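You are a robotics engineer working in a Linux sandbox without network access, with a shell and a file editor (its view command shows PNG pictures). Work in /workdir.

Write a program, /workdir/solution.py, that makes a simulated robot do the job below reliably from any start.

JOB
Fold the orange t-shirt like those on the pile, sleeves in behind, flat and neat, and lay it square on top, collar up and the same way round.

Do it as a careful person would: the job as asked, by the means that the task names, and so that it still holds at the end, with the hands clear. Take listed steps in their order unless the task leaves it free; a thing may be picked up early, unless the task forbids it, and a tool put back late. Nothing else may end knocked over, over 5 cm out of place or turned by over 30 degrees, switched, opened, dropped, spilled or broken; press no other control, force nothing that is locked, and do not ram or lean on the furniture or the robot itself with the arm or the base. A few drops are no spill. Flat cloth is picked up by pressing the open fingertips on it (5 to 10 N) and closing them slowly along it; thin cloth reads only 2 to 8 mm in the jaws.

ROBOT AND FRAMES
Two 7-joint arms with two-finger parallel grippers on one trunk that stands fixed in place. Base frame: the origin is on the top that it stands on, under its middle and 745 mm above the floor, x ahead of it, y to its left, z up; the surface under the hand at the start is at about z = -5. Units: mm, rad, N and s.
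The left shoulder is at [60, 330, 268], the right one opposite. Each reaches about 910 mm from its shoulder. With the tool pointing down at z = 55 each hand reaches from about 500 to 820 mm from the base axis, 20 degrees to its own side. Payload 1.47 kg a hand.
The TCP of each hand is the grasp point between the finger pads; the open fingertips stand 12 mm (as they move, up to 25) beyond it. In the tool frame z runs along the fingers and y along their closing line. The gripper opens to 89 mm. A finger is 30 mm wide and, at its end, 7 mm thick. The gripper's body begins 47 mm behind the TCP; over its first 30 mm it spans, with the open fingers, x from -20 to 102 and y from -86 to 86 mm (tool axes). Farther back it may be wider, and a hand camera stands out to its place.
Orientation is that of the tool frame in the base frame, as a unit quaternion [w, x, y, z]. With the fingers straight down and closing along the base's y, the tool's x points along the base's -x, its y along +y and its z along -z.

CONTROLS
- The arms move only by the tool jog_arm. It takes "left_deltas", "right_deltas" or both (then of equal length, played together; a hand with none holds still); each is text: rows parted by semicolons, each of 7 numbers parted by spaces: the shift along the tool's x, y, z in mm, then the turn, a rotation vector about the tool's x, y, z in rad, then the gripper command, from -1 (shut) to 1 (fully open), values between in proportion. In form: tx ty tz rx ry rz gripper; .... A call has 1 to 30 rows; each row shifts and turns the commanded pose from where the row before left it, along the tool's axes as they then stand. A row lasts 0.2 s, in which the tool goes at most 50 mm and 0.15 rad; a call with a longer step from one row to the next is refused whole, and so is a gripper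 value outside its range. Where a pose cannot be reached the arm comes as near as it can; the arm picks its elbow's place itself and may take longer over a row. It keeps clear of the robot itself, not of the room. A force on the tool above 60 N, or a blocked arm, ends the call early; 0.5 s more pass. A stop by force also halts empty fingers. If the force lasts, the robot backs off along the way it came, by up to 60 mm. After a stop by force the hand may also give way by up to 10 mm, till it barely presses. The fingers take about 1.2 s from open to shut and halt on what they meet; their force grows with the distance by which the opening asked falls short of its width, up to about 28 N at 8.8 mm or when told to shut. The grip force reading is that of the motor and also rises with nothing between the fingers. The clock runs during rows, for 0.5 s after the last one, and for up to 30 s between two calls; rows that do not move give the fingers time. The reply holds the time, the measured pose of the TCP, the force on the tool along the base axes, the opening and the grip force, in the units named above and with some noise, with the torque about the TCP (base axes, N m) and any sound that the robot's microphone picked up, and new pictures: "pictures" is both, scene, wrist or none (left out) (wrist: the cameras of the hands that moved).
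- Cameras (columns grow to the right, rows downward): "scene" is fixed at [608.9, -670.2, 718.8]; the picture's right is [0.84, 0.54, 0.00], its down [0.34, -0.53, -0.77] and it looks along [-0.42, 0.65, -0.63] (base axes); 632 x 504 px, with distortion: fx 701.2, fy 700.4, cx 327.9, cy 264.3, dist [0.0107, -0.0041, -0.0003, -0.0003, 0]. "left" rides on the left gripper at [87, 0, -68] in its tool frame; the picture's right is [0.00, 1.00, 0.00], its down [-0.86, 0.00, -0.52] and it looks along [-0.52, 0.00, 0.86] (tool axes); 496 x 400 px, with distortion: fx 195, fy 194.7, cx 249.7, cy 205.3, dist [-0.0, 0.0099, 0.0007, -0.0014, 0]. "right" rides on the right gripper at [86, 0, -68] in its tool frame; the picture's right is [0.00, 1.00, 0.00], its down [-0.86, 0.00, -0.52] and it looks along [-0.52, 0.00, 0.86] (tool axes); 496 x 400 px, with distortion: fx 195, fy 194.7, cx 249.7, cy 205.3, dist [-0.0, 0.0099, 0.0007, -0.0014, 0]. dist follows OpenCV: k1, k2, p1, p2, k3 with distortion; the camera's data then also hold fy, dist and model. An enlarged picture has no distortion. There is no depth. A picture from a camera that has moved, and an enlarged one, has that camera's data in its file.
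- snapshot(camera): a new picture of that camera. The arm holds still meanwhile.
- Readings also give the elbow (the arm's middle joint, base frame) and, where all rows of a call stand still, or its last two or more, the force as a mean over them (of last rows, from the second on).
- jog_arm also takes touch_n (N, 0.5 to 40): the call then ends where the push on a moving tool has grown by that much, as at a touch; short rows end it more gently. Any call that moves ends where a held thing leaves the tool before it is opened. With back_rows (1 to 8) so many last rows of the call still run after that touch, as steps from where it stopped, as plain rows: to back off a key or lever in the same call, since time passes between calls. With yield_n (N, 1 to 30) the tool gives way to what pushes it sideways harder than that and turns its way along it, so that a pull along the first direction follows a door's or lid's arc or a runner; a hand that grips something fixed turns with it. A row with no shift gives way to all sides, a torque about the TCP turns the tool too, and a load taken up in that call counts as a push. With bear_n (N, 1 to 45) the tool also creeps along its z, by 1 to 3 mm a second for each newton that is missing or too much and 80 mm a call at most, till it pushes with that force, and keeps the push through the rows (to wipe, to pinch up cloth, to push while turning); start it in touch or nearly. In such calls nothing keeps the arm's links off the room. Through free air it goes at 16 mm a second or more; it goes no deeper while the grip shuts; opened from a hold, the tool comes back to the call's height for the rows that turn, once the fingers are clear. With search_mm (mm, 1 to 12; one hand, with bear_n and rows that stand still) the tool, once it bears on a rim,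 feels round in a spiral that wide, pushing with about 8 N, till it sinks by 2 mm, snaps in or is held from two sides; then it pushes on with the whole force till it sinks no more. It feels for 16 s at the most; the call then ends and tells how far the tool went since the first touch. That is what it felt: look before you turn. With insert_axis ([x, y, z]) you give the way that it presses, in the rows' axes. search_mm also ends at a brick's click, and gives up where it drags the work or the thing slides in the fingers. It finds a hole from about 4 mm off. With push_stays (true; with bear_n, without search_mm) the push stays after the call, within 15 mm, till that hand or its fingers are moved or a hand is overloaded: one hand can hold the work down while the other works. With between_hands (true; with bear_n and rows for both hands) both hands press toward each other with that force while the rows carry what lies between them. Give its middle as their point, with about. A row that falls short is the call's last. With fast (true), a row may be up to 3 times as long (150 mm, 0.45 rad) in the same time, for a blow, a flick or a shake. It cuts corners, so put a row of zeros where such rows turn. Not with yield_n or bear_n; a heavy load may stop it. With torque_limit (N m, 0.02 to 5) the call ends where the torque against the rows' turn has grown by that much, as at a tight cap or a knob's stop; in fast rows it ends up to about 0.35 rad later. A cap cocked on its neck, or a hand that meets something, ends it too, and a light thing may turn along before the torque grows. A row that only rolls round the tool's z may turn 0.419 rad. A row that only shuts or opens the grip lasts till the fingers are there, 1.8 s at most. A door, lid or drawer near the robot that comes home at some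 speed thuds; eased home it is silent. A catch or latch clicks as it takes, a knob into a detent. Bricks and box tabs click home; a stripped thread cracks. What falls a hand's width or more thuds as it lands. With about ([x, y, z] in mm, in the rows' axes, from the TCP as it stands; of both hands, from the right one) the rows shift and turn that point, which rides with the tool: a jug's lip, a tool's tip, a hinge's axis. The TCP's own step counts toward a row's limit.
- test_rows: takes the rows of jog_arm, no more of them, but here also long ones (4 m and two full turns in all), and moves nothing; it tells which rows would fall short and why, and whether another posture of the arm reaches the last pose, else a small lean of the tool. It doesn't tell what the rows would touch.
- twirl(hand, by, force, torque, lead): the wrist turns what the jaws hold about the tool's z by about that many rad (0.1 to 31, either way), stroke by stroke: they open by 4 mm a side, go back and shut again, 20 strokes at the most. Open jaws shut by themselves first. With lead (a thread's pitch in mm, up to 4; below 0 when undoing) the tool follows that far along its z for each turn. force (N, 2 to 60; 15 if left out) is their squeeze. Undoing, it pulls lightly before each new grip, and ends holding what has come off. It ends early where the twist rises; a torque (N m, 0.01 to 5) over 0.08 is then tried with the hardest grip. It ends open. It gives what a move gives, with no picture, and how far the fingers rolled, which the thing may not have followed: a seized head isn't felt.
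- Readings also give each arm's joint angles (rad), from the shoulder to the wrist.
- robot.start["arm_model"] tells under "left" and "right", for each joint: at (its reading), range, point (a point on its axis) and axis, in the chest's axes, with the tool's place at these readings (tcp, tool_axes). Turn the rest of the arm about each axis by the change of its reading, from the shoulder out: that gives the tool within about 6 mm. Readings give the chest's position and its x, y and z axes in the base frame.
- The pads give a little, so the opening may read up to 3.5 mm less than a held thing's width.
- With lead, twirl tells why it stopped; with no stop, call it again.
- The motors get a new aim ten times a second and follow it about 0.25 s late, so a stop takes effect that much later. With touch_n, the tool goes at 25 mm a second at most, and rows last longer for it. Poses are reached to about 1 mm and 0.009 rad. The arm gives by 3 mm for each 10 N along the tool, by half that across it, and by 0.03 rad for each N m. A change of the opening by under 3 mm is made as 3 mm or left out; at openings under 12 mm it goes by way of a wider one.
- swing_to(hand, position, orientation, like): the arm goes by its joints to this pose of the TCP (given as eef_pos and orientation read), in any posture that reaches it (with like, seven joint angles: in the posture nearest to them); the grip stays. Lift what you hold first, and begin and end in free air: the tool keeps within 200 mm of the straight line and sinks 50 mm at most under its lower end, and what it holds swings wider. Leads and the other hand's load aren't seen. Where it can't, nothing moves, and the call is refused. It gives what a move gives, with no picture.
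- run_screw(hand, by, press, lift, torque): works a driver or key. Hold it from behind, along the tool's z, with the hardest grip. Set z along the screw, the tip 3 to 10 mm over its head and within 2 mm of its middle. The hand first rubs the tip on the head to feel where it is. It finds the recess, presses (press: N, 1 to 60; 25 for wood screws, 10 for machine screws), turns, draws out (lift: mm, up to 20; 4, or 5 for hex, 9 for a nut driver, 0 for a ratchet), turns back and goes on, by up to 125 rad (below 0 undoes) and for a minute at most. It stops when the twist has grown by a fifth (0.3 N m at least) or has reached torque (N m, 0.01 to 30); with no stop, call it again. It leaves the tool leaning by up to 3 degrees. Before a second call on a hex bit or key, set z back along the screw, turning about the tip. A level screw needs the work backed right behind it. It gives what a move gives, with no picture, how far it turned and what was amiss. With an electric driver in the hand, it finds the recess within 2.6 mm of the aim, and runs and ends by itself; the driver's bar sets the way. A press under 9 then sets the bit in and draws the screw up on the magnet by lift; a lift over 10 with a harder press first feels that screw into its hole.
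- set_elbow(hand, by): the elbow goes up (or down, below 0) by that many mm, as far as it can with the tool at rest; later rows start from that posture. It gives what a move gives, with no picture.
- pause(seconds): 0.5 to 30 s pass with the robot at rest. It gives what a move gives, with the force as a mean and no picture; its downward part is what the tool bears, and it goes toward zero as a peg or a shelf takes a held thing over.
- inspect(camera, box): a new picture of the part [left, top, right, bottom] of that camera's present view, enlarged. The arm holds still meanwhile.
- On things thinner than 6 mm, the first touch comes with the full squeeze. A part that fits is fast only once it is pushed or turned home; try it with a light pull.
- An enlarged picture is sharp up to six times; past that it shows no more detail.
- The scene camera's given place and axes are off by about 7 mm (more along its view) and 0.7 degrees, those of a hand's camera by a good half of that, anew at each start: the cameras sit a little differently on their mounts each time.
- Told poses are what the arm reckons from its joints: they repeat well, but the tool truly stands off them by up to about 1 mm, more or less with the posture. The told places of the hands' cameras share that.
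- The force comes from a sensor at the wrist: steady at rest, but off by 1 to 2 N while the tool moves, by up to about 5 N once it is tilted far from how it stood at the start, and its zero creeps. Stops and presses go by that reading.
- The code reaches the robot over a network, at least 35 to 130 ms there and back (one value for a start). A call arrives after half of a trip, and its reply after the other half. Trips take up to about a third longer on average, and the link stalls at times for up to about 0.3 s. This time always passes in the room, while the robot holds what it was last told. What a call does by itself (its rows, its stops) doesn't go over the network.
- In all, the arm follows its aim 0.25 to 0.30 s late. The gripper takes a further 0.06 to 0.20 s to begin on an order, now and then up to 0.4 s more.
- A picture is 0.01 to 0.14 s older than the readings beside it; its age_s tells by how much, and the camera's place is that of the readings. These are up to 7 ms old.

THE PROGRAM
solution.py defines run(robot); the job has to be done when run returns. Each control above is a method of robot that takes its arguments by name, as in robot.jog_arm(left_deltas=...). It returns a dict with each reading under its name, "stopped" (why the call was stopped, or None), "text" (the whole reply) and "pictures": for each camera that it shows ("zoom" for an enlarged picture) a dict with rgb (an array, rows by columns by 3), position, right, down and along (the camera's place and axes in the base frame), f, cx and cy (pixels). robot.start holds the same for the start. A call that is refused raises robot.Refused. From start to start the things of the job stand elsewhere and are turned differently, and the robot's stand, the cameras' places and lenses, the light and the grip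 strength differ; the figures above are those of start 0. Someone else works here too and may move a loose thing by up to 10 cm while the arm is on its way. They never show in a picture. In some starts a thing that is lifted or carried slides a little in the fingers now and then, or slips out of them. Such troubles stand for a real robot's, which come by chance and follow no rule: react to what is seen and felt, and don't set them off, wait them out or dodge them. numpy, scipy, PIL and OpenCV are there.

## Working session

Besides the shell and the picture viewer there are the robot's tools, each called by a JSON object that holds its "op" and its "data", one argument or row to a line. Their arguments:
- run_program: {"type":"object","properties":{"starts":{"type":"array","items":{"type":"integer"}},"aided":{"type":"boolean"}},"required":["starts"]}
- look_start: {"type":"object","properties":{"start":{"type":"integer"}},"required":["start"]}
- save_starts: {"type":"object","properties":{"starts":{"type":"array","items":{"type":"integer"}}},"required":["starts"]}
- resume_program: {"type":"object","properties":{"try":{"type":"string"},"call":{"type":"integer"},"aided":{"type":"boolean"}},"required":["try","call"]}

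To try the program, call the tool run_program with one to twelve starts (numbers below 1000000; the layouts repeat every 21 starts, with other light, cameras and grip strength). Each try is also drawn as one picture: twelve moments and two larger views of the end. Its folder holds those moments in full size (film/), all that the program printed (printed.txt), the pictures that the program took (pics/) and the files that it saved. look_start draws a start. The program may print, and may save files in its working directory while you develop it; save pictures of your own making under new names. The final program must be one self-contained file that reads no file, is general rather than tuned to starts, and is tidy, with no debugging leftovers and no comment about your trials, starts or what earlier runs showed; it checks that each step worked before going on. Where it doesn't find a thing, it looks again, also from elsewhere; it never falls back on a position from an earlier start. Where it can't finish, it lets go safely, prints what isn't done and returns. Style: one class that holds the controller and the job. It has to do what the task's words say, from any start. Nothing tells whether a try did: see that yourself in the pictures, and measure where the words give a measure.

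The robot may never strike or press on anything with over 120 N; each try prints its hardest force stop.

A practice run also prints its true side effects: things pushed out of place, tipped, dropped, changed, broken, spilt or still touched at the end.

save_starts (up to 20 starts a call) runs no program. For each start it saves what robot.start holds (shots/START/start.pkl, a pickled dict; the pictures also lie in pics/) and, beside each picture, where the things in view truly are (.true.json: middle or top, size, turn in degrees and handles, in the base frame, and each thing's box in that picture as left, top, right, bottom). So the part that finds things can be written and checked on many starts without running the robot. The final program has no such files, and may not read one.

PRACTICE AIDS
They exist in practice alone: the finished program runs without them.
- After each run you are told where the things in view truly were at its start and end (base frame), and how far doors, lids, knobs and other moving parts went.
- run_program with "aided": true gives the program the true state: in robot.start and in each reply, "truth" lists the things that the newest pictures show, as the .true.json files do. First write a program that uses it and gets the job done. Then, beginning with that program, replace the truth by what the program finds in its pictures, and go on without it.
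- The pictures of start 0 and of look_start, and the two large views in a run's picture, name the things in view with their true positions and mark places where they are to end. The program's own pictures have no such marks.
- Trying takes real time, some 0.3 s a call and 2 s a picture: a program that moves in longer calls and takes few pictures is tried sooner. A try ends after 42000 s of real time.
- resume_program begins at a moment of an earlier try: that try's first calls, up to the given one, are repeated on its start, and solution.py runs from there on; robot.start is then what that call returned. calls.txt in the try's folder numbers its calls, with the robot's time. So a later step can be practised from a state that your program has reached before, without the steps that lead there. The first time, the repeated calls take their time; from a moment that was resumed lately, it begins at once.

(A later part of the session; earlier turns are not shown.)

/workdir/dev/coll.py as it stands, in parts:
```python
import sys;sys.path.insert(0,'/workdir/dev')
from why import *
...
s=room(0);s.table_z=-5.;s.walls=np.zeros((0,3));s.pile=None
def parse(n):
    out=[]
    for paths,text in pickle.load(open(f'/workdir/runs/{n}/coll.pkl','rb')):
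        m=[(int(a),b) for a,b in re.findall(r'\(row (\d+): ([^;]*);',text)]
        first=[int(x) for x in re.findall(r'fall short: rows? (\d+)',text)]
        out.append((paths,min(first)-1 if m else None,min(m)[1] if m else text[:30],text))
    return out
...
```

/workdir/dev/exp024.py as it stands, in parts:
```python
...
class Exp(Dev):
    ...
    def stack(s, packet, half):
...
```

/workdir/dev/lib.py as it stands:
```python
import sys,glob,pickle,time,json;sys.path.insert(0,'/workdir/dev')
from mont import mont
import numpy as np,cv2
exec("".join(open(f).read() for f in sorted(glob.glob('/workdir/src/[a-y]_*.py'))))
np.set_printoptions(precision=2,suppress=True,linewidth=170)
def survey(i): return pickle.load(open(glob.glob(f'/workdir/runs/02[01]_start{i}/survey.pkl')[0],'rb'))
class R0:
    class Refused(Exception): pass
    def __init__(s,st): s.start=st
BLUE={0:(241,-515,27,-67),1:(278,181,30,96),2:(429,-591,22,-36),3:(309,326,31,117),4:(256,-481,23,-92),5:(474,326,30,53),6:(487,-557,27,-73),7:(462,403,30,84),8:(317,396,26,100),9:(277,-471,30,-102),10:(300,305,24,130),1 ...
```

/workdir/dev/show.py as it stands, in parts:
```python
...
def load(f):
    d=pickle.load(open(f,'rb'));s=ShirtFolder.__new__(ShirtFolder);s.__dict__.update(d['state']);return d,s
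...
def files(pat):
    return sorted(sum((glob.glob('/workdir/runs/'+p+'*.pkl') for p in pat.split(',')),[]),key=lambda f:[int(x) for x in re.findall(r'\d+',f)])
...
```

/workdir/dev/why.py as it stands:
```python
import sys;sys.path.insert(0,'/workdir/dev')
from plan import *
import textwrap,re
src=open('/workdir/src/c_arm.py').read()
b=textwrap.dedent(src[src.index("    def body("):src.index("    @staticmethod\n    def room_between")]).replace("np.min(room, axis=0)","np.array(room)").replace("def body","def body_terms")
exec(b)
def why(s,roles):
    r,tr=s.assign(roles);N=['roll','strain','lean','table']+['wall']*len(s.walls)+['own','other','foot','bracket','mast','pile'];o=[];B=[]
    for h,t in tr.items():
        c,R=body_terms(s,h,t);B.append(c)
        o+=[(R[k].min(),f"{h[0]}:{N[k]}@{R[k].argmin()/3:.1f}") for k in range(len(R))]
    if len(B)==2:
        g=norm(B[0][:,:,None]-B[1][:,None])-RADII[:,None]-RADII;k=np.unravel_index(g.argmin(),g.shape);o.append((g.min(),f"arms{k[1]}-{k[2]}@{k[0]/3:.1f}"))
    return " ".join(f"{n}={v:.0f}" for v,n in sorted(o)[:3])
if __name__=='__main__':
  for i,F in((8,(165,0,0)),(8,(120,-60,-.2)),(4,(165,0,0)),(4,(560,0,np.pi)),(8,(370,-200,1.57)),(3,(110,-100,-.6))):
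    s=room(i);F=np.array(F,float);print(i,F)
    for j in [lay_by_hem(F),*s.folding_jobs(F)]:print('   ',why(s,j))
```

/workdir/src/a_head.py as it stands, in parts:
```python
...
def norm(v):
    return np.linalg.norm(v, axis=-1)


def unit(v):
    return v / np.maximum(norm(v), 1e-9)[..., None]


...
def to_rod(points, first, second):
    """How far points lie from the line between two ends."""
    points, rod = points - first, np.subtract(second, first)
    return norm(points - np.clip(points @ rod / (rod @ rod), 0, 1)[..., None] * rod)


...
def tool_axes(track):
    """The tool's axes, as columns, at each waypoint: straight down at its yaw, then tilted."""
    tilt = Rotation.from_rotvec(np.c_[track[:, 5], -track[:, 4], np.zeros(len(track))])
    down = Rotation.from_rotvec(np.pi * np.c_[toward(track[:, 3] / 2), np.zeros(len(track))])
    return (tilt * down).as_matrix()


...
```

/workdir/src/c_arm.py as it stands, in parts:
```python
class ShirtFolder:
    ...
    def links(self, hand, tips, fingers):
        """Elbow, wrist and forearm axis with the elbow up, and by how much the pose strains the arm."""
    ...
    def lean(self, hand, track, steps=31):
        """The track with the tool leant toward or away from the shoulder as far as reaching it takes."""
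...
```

```bash
cd /workdir && python3 dev/coll.py 042_start0 042_start4 | cut -c1-200
```

```text
[('the arm would meet the other arm', 595), ('every row is in reach', 258), ("the arm would meet the robot's body", 38), ('joint 1, 7 at its end (1 is at the shoulder)', 1)]
right hand would fall short: row 20, 21, 22, 23, 24, 25, 26, 27, 28, 29, 30 (row 20: the arm would meet the other arm; short by 4.0 mm and 0.0 rad; no clear posture reaches the last pose from here; it
early Counter({(1, "the arm would meet the robot's"): 13, (2, 'the arm would meet the other a'): 5, (2, "the arm would meet the robot's"): 4, (0, "the arm would meet the robot's"): 1})
((1, 1), 'every row is in reach') 29 [-66. -61. -55. -51. -50.]
((1, 1), 'the arm would meet the other') 24 [-63. -61. -41. -30. -25.]
((1, 2), 'every row is in reach') 59 [-69. -65. -56. -51. -50.]
((1, 2), 'the arm would meet the other') 59 [-65. -59. -51. -30. -16.]
((1, 5), 'every row is in reach') 16 [-58. -56. -51. -50. -50.]
((1, 5), 'the arm would meet the other') 21 [-52. -46. -38. -27. -21.]
((2, 2), 'every row is in reach') 33 [-69. -62. -56. -52. -50.]
((2, 2), 'the arm would meet the other') 34 [-69. -61. -51. -32. -24.]
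((2, 3), 'the arm would meet the other') 7 [-64. -62. -47. -27. -16.]
((2, 4), 'the arm would meet the other') 9 [-49. -44. -28. -17. -14.]
((2, 5), 'every row is in reach') 20 [-60. -57. -53. -51. -51.]
((2, 5), 'the arm would meet the other') 14 [-49. -46. -33. -27. -24.]
((3, 5), 'every row is in reach') 14 [-59. -58. -54. -50. -50.]
((3, 5), 'the arm would meet the other') 12 [-62. -54. -31. -25. -22.]
((3, 6), 'every row is in reach') 5 [-55. -55. -52. -51. -50.]
((3, 6), 'the arm would meet the other') 10 [-55. -55. -45. -40. -38.]
((4, 5), 'every row is in reach') 11 [-58. -55. -52. -50. -50.]
((4, 5), 'the arm would meet the other') 12 [-59. -55. -36. -21. -20.]
((4, 6), 'the arm would meet the other') 6 [-50. -49. -44. -33. -33.]
((5, 14), 'the arm would meet the other') 5 [-17.  -4.  16.  27.  29.]
((8, 9), 'the arm would meet the other') 37 [-46. -32. -21. -13.   1.]
((8, 10), 'the arm would meet the other') 21 [-67. -55. -21. -14.  -5.]
((8, 11), 'every row is in reach') 5 [-76. -72. -57. -56. -55.]
((8, 11), 'the arm would meet the other') 6 [-53. -52. -45. -29. -22.]
((9, 9), 'the arm would meet the other') 116 [-44. -31. -25. -20. -11.]
((9, 10), 'every row is in reach') 24 [-70. -66. -58. -52. -50.]
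((9, 10), 'the arm would meet the other') 161 [-80. -59. -31. -17.  -7.]
((9, 11), 'every row is in reach') 26 [-67. -62. -55. -51. -50.]
((9, 11), 'the arm would meet the other') 17 [-52. -47. -31. -19. -16.]
[('the arm would meet the other arm', 536), ('every row is in reach', 286), ("the arm would meet the robot's body", 40)]
left hand would fall short: row 21, 22, 23, 24, 25, 26, 27, 28, 29, 30 (row 21: the arm would meet the other arm; short by 4.0 mm and 0.0 rad; no clear posture reaches the last pose from here; it does
early Counter({(1, "the arm would meet the robot's"): 24, (1, 'the arm would meet the other a'): 3, (0, "the arm would meet the robot's"): 2, (2, "the arm would meet the robot's"): 2})
((1, 1), 'every row is in reach') 62 [-70. -65. -56. -51. -50.]
((1, 1), 'the arm would meet the other') 39 [-72. -63. -53. -29. -21.]
((1, 2), 'every row is in reach') 68 [-71. -66. -57. -51. -50.]
((1, 2), 'the arm would meet the other') 53 [-71. -61. -44. -29. -14.]
((1, 3), 'the arm would meet the other') 5 [-59. -56. -41. -35. -31.]
((1, 5), 'every row is in reach') 24 [-56. -56. -53. -51. -50.]
((1, 5), 'the arm would meet the other') 14 [-56. -48. -42. -28. -22.]
((2, 2), 'every row is in reach') 23 [-69. -63. -55. -51. -50.]
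((2, 2), 'the arm would meet the other') 24 [-68. -65. -45. -30. -24.]
((2, 3), 'the arm would meet the other') 11 [-51. -47. -36. -21. -18.]
((2, 5), 'every row is in reach') 22 [-57. -55. -52. -50. -50.]
((2, 5), 'the arm would meet the other') 15 [-52. -49. -36. -24. -20.]
((3, 4), 'the arm would meet the other') 5 [-52. -52. -51. -44. -42.]
((3, 5), 'every row is in reach') 8 [-59. -55. -52. -51. -51.]
((3, 6), 'the arm would meet the other') 10 [-58. -57. -51. -35. -32.]
((4, 5), 'every row is in reach') 11 [-64. -60. -55. -51. -51.]
((4, 5), 'the arm would meet the other') 9 [-56. -53. -42. -26. -21.]
((4, 6), 'the arm would meet the other') 5 [-55. -54. -53. -47. -43.]
((8, 9), 'the arm would meet the other') 23 [-37. -25. -21. -13.  -2.]
((8, 10), 'the arm would meet the other') 13 [-51. -41. -24. -13. -12.]
((9, 9), 'the arm would meet the other') 147 [-50. -32. -25. -19. -10.]
((9, 10), 'every row is in reach') 20 [-72. -66. -59. -51. -50.]
((9, 10), 'the arm would meet the other') 113 [-74. -60. -31. -16. -12.]
((9, 11), 'every row is in reach') 34 [-69. -61. -56. -51. -51.]
((9, 11), 'the arm would meet the other') 19 [-63. -61. -41. -20. -16.]
```

```bash
cd /workdir && cat > dev/fitballs.py <<'EOF'
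import sys;sys.path.insert(0,'/workdir/dev')
from coll import *
def geo(h,w):
    t=s.lean(h,np.array([w]));tips,axes=s.tips(t),tool_axes(t);e,wr,f,_=s.links(h,tips,axes[:,:,2]);sh=s.shoulder[h]
    return np.r_[tips[0],axes[0].ravel(),e[0],wr[0],f[0],sh,1 if h=='left' else -1]
A,B,Y=[],[],[]
for n in('042_start0','042_start4'):
    for paths,k,reason,_ in parse(n):
        if k is not None and (k<3 or 'other arm' not in reason): continue
        g=[geo(h,p[-1 if k is None else k-1]) for h,p in paths.items()];A.append(g[0]);B.append(g[1]);Y.append(k is not None)
A,B,Y=map(np.array,(A,B,Y))
C,Z=[],[]
for paths,k,reason,_ in parse('041_start4'):
    if k is not None and (k<3 or 'body' not in reason): continue
    (h,p),=paths.items();C.append(geo(h,p[-1 if k is None else k-1]));Z.append(k is not None)
C,Z=np.array(C),np.array(Z)
names=dict(rt=15,ky=30,kz=-75,kr=24,by=22,bz=-125,br=34,cx=85,cy=0,cz=-97,cr=24,z1=-180,r1=38,z2=-230,r2=38,z3=-285,r3=40,wl=0,wr=45,w2l=30,w2r=40,f1l=0,f1r=45,f2l=0,f2r=45,f3l=0,f3r=55,er=75,ur=70,
 ped=63,foot=50,m0=0,mr=20,bx=20,bzz=90,brr=25)
def balls(G,p):
    tips,axes,e,w,f,sh,sg=G[:,:3],G[:,3:12].reshape(-1,3,3),G[:,12:15],G[:,15:18],G[:,18:21],G[:,21:24],G[:,24:]
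    H=np.array([[0,0,-20,p['rt']],[0,p['ky'],p['kz'],p['kr']],[0,-p['ky'],p['kz'],p['kr']],[0,p['by'],p['bz'],p['br']],[0,-p['by'],p['bz'],p['br']],[p['cx'],p['cy'],p['cz'],p['cr']],[0,0,p['z1'],p['r1']],[0,0,p['z2'],p['r2']],[0,0,p['z3'],p['r3']]])
    lat=unit(np.cross(axes[:,:,2],f))*(sg if MIRROR else 1)
    arm=[w+p['wl']*lat,w+p['w2l']*lat,w-80*f+p['f1l']*lat,w-160*f+p['f2l']*lat,w-250*f+p['f3l']*lat,e,(2*e+sh)/3,(e+2*sh)/3]
    return np.concatenate([tips[:,None]+H[:,:3]@axes.transpose(0,2,1),np.stack(arm,1)],1),np.r_[H[:,3],p['wr'],p['w2r'],p['f1r'],p['f2r'],p['f3r'],p['er'],p['ur'],p['ur']]
def gaps(x,full=False):
    p=dict(zip(names,x));(a,r),(b,_),(c,_)=balls(A,p),balls(B,p),balls(C,p)
    g=(norm(a[:,:,None]-b[:,None])-r[:,None]-r).reshape(len(a),-1)
    c=c[:,:9]
    f=np.concatenate([to_rod(c,*e)-R-r[:9] for *e,R in(((60,330,0),(60,330,268),p['ped']),((60,-330,0),(60,-330,268),p['ped']),((0,0,0),(0,0,40),p['foot']),((p['m0'],0,0),(-130,0,800),p['mr']),((-80,0,p['bzz']),(p['bx'],0,p['bzz']),p['brr']))],1)
    return (g,f) if full else (g.min(1),f.min(1))
x0=np.array(list(names.values()),float)
def res(x):
    g,f=gaps(x);r=np.r_[np.where(Y,g,np.minimum(g,0)),np.where(Z,f,np.minimum(f,0))];return np.r_[r,(x-x0)*.6]
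for MIRROR,l in((0,30),(0,-30),(1,30),(1,-30)):
    x0[list(names).index('w2l')]=l
    o=least_squares(res,x0,loss='soft_l1',f_scale=5,max_nfev=15);g,f=gaps(o.x)
    print(MIRROR,l,round(o.cost),{k:round(v) for k,v in zip(names,o.x)});print(np.percentile(g[Y],[1,10,50,90,99]).round(),np.percentile(f[Z],[1,10,50,90,99]).round())
EOF
python3 dev/fitballs.py
```

```text
0 30 30270 {'rt': 15, 'ky': 52, 'kz': -84, 'kr': 5, 'by': 32, 'bz': -132, 'br': 12, 'cx': 97, 'cy': 2, 'cz': -107, 'cr': 1, 'z1': -194, 'r1': 41, 'z2': -236, 'r2': 41, 'z3': -287, 'r3': 39, 'wl': -81, 'wr': -12, 'w2l': 77, 'w2r': -10, 'f1l': -5, 'f1r': 16, 'f2l': -3, 'f2r': 42, 'f3l': 6, 'f3r': 67, 'er': 101, 'ur': 70, 'ped': 86, 'foot': 62, 'm0': 39, 'mr': 10, 'bx': 7, 'bzz': 92, 'brr': 38}
[-19.  -6.   0.  11.  27.] [-14.  -8.   0.   9.  19.]
0 -30 30247 {'rt': 15, 'ky': 53, 'kz': -84, 'kr': 5, 'by': 32, 'bz': -132, 'br': 12, 'cx': 97, 'cy': 2, 'cz': -107, 'cr': 1, 'z1': -194, 'r1': 41, 'z2': -232, 'r2': 41, 'z3': -288, 'r3': 39, 'wl': 76, 'wr': -10, 'w2l': -81, 'w2r': -12, 'f1l': -5, 'f1r': 16, 'f2l': -3, 'f2r': 42, 'f3l': 6, 'f3r': 67, 'er': 101, 'ur': 70, 'ped': 86, 'foot': 62, 'm0': 39, 'mr': 9, 'bx': 7, 'bzz': 92, 'brr': 38}
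[-18.  -7.   0.  11.  27.] [-14.  -8.   0.   9.  19.]
1 30 30606 {'rt': 14, 'ky': 52, 'kz': -83, 'kr': 4, 'by': 32, 'bz': -132, 'br': 12, 'cx': 97, 'cy': 2, 'cz': -108, 'cr': 1, 'z1': -195, 'r1': 41, 'z2': -243, 'r2': 41, 'z3': -295, 'r3': 38, 'wl': 78, 'wr': -9, 'w2l': 4, 'w2r': 2, 'f1l': 10, 'f1r': 4, 'f2l': 47, 'f2r': 4, 'f3l': 6, 'f3r': 69, 'er': 101, 'ur': 70, 'ped': 86, 'foot': 62, 'm0': 38, 'mr': 10, 'bx': 8, 'bzz': 91, 'brr': 38}
[-20.  -7.   0.  11.  28.] [-14.  -8.  -0.   9.  19.]
1 -30 29409 {'rt': 15, 'ky': 39, 'kz': -78, 'kr': 7, 'by': 55, 'bz': -113, 'br': 5, 'cx': 94, 'cy': 1, 'cz': -111, 'cr': 3, 'z1': -192, 'r1': 41, 'z2': -237, 'r2': 41, 'z3': -287, 'r3': 39, 'wl': 80, 'wr': -12, 'w2l': -34, 'w2r': 41, 'f1l': 2, 'f1r': 13, 'f2l': 34, 'f2r': 17, 'f3l': 6, 'f3r': 68, 'er': 101, 'ur': 70, 'ped': 85, 'foot': 63, 'm0': 26, 'mr': 15, 'bx': -8, 'bzz': 87, 'brr': 52}
[-18.  -6.   0.  11.  28.] [-14.  -8.   0.  10.  17.]
```

```bash
cd /workdir && sed -i '/^for MIRROR,l in/,$d' dev/fitballs.py && cat >> dev/fitballs.py <<'EOF'
MIRROR=1
for upd in (dict(),dict(wr=50,w2r=50),dict(wr=40,w2r=40,f1r=38)):
  p=dict(names);p.update(rt=15,ky=44,kz=-82,kr=16,by=28,bz=-130,br=22,cx=88,cz=-103,cr=15,z1=-192,r1=42,z2=-240,r2=42,z3=-287,r3=42,wr=45,w2l=0,w2r=45,f1r=42,f2r=44,f3r=66,er=95,ped=78,foot=56,m0=15,mr=20,bx=5,bzz=90,brr=36);p.update(upd)
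  x=np.array(list(p.values()),float);g,f=gaps(x);G,F=gaps(x,True)
  print(np.percentile(g[Y],[1,10,50,90,97,99]).round(),np.percentile(f[Z],[1,10,50,90,97,99]).round())
  D=collections.defaultdict(list)
  for v,k in zip(g[Y],G[Y].argmin(1)): D[tuple(sorted(divmod(int(k),17)))].append(v)
  for v,k in zip(f[Z],F[Z].argmin(1)): D[(100+int(k)//9,int(k)%9)].append(v)
  if not upd: print("; ".join(f"{k} n{len(v)} {np.percentile(v,[10,50,90]).round()}" for k,v in sorted(D.items()) if len(v)>9))
EOF
python3 dev/fitballs.py
```

```text
[-36. -22.  -6.   8.  13.  16.] [-18.  -8.   2.  13.  21.  23.]
(1, 1) n34 [-20. -11.   5.]; (1, 2) n51 [-21. -10.   7.]; (1, 5) n26 [-14.  -7.   0.]; (2, 2) n27 [-23.  -9.   2.]; (2, 3) n12 [-20.  -9.   4.]; (2, 5) n16 [-16. -10.   1.]; (3, 4) n21 [-16. -12.  -3.]; (3, 5) n15 [-24.  -9.   1.]; (4, 5) n16 [-27. -14.   2.]; (6, 6) n18 [-6. -2.  1.]; (6, 7) n13 [-4.  5. 13.]; (7, 7) n22 [-7. -3.  7.]; (7, 8) n101 [-9. -4.  3.]; (7, 9) n44 [-27.  -2.  13.]; (8, 8) n347 [-11.  -6.   2.]; (8, 9) n268 [-31.  -6.  11.]; (8, 11) n36 [-31.  -7.  10.]; (100, 0) n52 [-5.  7. 21.]; (100, 1) n11 [-5.  2. 12.]; (100, 2) n34 [-3.  7. 13.]; (100, 5) n41 [-7.  0.  8.]; (100, 6) n10 [ 4.  7. 10.]; (101, 0) n62 [-1.  5. 20.]; (101, 1) n43 [-4.  6. 11.]; (101, 2) n20 [-4.  4. 12.]; (101, 5) n44 [-7.  1.  5.]; (101, 6) n16 [ 4.  8. 18.]; (102, 0) n45 [-2.  5. 14.]; (102, 1) n23 [-7. -2.  5.]; (102, 2) n18 [-8. -3.  2.]; (102, 5) n11 [-13.  -7.   2.]; (103, 1) n14 [-13.  -3.   4.]; (103, 2) n11 [-15.  -8.   1.]; (103, 5) n24 [-19.  -8.   3.]; (103, 8) n14 [-21.  -6.  24.]; (104, 5) n12 [-11.  -7.  -3.]
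[-41. -24.  -6.   5.   9.  14.] [-18.  -8.   2.  13.  21.  23.]
[-33. -20.  -5.  12.  17.  20.] [-18.  -8.   2.  13.  21.  23.]
```

```bash
cd /workdir && python3 - <<'EOF'
import sys;sys.path.insert(0,'/workdir/dev')
from show import *
import collections
D=collections.defaultdict(list)
for f in files('02[2-4]*/'):
    d,s=load(f);n=int(re.findall(r'start(\d+)',f)[0])
    for t in d['truth'] or []:
        if 'blue' in t['name']:
            p=np.array(t.get('middle',t.get('top')))[:2];D[f.split('/')[-2]].append(f"{f.split('/')[-1][:2]}:{norm(p-BLUE[n%21][:2]):.0f}")
for k,v in D.items(): print(k,' '.join(v))
EOF
grep -h STOP runs/02[2-4]*/log.txt | grep -v touch | cut -c1-170; echo; for f in runs/02[34]*/log.txt; do awk '/HOLD/{if(n)printf "%d ",n/2; n=0} /move<take_hold/{n++} END{printf "%d | ",n/2}' $f; done
```

```text
#56 [1324s t=168.7]   move<take_hold<take_hold STOP stopped in row 1 (left hand): the held thing left the tool; the commanded pose is now the measured one 295 169 41 o=0.
#72 [2224s t=232.6]   move<shake_out<spread STOP stopped in row 22 (right hand): the held thing left the tool; the commanded pose is now the measured one 381 -58 469 o=2.
#48 [1652s t=155.3]   move<fold_sides<do_job STOP stopped in row 4 (left hand): the held thing left the tool; the commanded pose is now the measured one 355 220 53 o=0.3 

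1 1 | 1 1 | 1 1 1 | 1 1 1 1 1 1 1 | 1 1 | 1 1 1 1 1 2 1 | 1 1 1 1 1 1 | 1 1 | 1 1 | 1 0 | 1 1 | 1 1 | 1 1 1 1 1 0 | 1 1 1 1 1 1 0 | 1 1 1 1 1 1 | 1 1 1 1 1 1 1 1 | 1 1 1 1 1 1 0 | 1 1 1 1 1 1 1 | 1 1 1 1 1 1 | 1 1 1 1 1 0 | 1 1 1 1 1 | 1 1 1 1 1 1 1 | 1 1 1 1 1 0 | 1 1 1 1 1 1 0 | Traceback (most recent call last):
  File "<stdin>", line 6, in <module>
  File "/workdir/dev/show.py", line 6, in load
    d=pickle.load(open(f,'rb'));s=ShirtFolder.__new__(ShirtFolder);s.__dict__.update(d['state']);return d,s
                                                                                     ~^^^^^^^^^
TypeError: list indices must be integers or slices, not str
```

```bash
cd /workdir && python3 - <<'EOF'
import sys;sys.path.insert(0,'/workdir/dev')
from show import *
import collections
D=collections.defaultdict(list)
for f in files('02[3-4]*/[01]'):
    d,s=load(f);n=int(re.findall(r'start(\d+)',f)[0])
    for t in d['truth'] or []:
        if 'blue' in t['name']:
            p=np.array(t.get('middle',t.get('top')))[:2];D[f.split('/')[-2]].append(f"{norm(p-BLUE[n%21][:2]):.0f}")
print('; '.join(k+' '+' '.join(v) for k,v in D.items()))
EOF
grep -B3 -A3 'left the tool' runs/02[34]*/log.txt | grep -v travel | cut -c6-330 | sed 's/j3=[^|]*//g; s/the commanded pose is now the measured one//' | head -24
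```

```text
023_start42/log.txt-#54 [1281s t=164.9]   move<take_hold<take_hold  296 167 24 o=40.4 F=-0 -1 6 | 184 74 25 o=40.4 F=-1 -1 6 
023_start42/log.txt-#55 [1308s t=167.3]   move<take_hold<take_hold  297 167 25 o=0.0 F=2 -1 7 | 183 73 25 o=2.0 F=-0 -0 7 
023_start42/log.txt:#56 [1324s t=168.7]   move<take_hold<take_hold STOP stopped in row 1 (left hand): the held thing left the tool;  295 169 41 o=0.0 F=0 0 -0 | 183 74 26 o=2.0 F=-1 -0 3 
023_start42/log.txt-#56 [1324s t=168.7] FAILED Traceback (most recent call last):
023_start42/log.txt-  File "solution.py", line 1024, in run
023_start42/log.txt-    if "arm_model" in robot.start: s = Exp(tap); s.vary(n); s.do_job()

023_start42/log.txt-    ~~~~~~~~~^^^^^^^^^^^^^^^^^^^^^^^^^^^^^^^^^^^^^^^^^^^^^^^^^^^^^^^^^^
023_start42/log.txt-  File "solution.py", line 562, in move
023_start42/log.txt-    raise RuntimeError(trouble)
023_start42/log.txt:RuntimeError: stopped in row 1 (left hand): the held thing left the tool; 
023_start42/log.txt-

024_start46/log.txt-#70 [2115s t=225.2]   move<take_hold<take_hold  570 57 21 o=30.4 F=-0 0 0 | 486 -216 21 o=29.5 F=-1 -1 4 
024_start46/log.txt-#71 [2157s t=227.7]   move<take_hold<take_hold  570 55 19 o=2.4 F=-2 0 7 | 486 -217 21 o=1.2 F=-2 -0 7 
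024_start46/log.txt:#72 [2224s t=232.6]   move<shake_out<spread STOP stopped in row 22 (right hand): the held thing left the tool;  381 -58 469 o=2.4 F=-1 0 -1 | 218 -86 472 o=0.0 F=-0 -0 -0 
024_start46/log.txt:#72 [2224s t=232.6] RETRY stopped in row 22 (right hand): the held thing left the tool; 
024_start46/log.txt-#73 [2252s t=236.0]   move<let_go<spread  381 -58 136 o=2.4 F=-0 0 -0 | 218 -86 471 o=0.0 F=-0 -0 0 
024_start46/log.txt-#74 [2262s t=237.4]   move<let_go<spread  381 -58 136 o=49.9 F=-0 0 -0 | 218 -86 471 o=49.9 F=-0 -0 0 
024_start46/log.txt-#75 [2268s t=238.3]   move<let_go<spread  380 -58 168 o=49.9 F=-0 0 0 | 218 -86 471 o=49.9 F=-0 -0 0 

024_start72/log.txt-#46 [1438s t=147.5]   move<take_hold<take_hold  348 227 27 o=21.4 F=-0 -0 3 | 127 57 27 o=21.4 F=0 0 2 
024_start72/log.txt-#47 [1621s t=154.0]   move<take_hold<take_hold  347 225 26 o=1.3 F=0 -1 7 | 127 57 26 o=2.6 F=0 -1 7 
024_start72/log.txt:#48 [1652s t=155.3]   move<fold_sides<do_job STOP stopped in row 4 (left hand): the held thing left the tool;  355 220 53 o=0.3 F=-0 -0 0 | 152 37 86 o=2.6 F=0 0 -0 Traceback (most recent call last):
  File "<stdin>", line 9, in <module>
IndexError: too many indices for array: array is 0-dimensional, but 1 were indexed
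```

```bash
cd /workdir && python3 - <<'EOF'
import sys;sys.path.insert(0,'/workdir/dev')
from show import *
import collections
D=collections.defaultdict(list)
print(load(files('023_start4/10')[0])[0]['truth'])
for f in files('02[3-4]*/[01]'):
    d,s=load(f);n=int(re.findall(r'start(\d+)',f)[0])
    for t in d['truth'] or []:
        if 'blue' in t['name']:
            p=next(np.array(v[:2]) for k,v in t.items() if isinstance(v,list) and len(v)==3);D[f.split('/')[-2]].append(f"{norm(p-BLUE[n%21][:2]):.0f}")
print('; '.join(k+' '+' '.join(v) for k,v in D.items()))
EOF
for f in runs/02[34]*/log.txt; do grep 'move<take_hold' $f | grep -o 'o=[0-9]\.[0-9]' | tr -d 'o=' | tr '\n' ' '; echo; done; cat dev/ed.py
```

```text
[{'name': 'orange t-shirt', 'centre': [251.0, -466.0, 43.0], 'corners': [[155.0, -553.0, 44.0], [342.0, -576.0, 35.0], [355.0, -378.0, 10.0], [168.0, -367.0, 34.0]], 'top_z': 67.0, 'own_corners': [[337.0, -433.0, 43.0], [331.0, -505.0, 45.0], [242.0, -526.0, 43.0], [227.0, -407.0, 36.0]], 'lies_open': 0.29, 'neck': [364.0, -486.0, 35.0]}]
023_start4 0; 023_start25 0; 023_start46 1; 023_start88 0 0; 023_start109 0; 024_start4 0; 024_start46 1 1; 024_start51 0; 024_start88 0; 024_start114 0
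4.3 4.3 3.6 
4.0 5.0 2.0 
4.0 2.8 4.5 2.0 2.8 
4.0 5.2 4.3 2.4 1.9 1.6 1.9 3.1 1.9 2.9 3.6 4.8 
3.5 2.7 6.6 
4.3 7.2 4.3 2.9 2.3 2.9 2.9 2.3 2.0 0.0 2.0 0.0 2.0 2.0 1.6 2.0 5.2 
4.0 4.4 4.0 2.8 2.8 1.6 4.0 2.4 3.2 0.0 2.0 0.0 2.0 
3.6 6.5 3.1 
4.1 5.9 3.0 
4.0 
3.2 3.6 2.7 
4.0 2.4 6.0 
3.2 4.5 4.0 2.5 2.0 4.0 3.2 2.8 
3.5 4.4 4.8 2.4 2.4 2.4 2.4 2.9 2.0 4.0 
3.9 4.3 4.7 2.3 2.0 3.1 3.9 2.3 2.0 2.7 
5.6 5.2 3.6 2.4 2.4 2.4 2.4 2.0 3.6 3.6 4.8 
3.6 3.2 3.6 2.0 2.0 4.0 3.2 5.2 3.6 3.6 
4.0 6.5 4.0 2.9 2.4 3.6 3.1 3.6 1.6 4.8 2.4 1.2 
4.2 4.6 3.0 1.9 1.9 2.7 2.7 3.4 1.5 3.4 
4.0 4.3 5.3 1.9 2.5 3.7 4.0 3.1 
4.3 6.3 4.0 2.0 2.0 1.7 2.3 1.3 2.6 
3.6 4.3 3.6 2.4 1.9 1.9 3.1 3.1 4.0 5.2 3.6 5.2 
3.6 4.8 4.4 2.4 2.4 2.8 4.0 4.0 
4.8 4.0 4.0 2.0 2.0 3.3 4.0 4.4 3.5 2.4 
def sub(f,a,b):
    f='/workdir/'+f;s=open(f).read();assert a in s,a;open(f,'w').write(s.replace(a,b))
def span(f,a,b,new):
    f='/workdir/'+f;s=open(f).read();i=s.index(a);j=s.index(b,i+1) if b else len(s);open(f,'w').write(s[:i]+new+s[j:])
```

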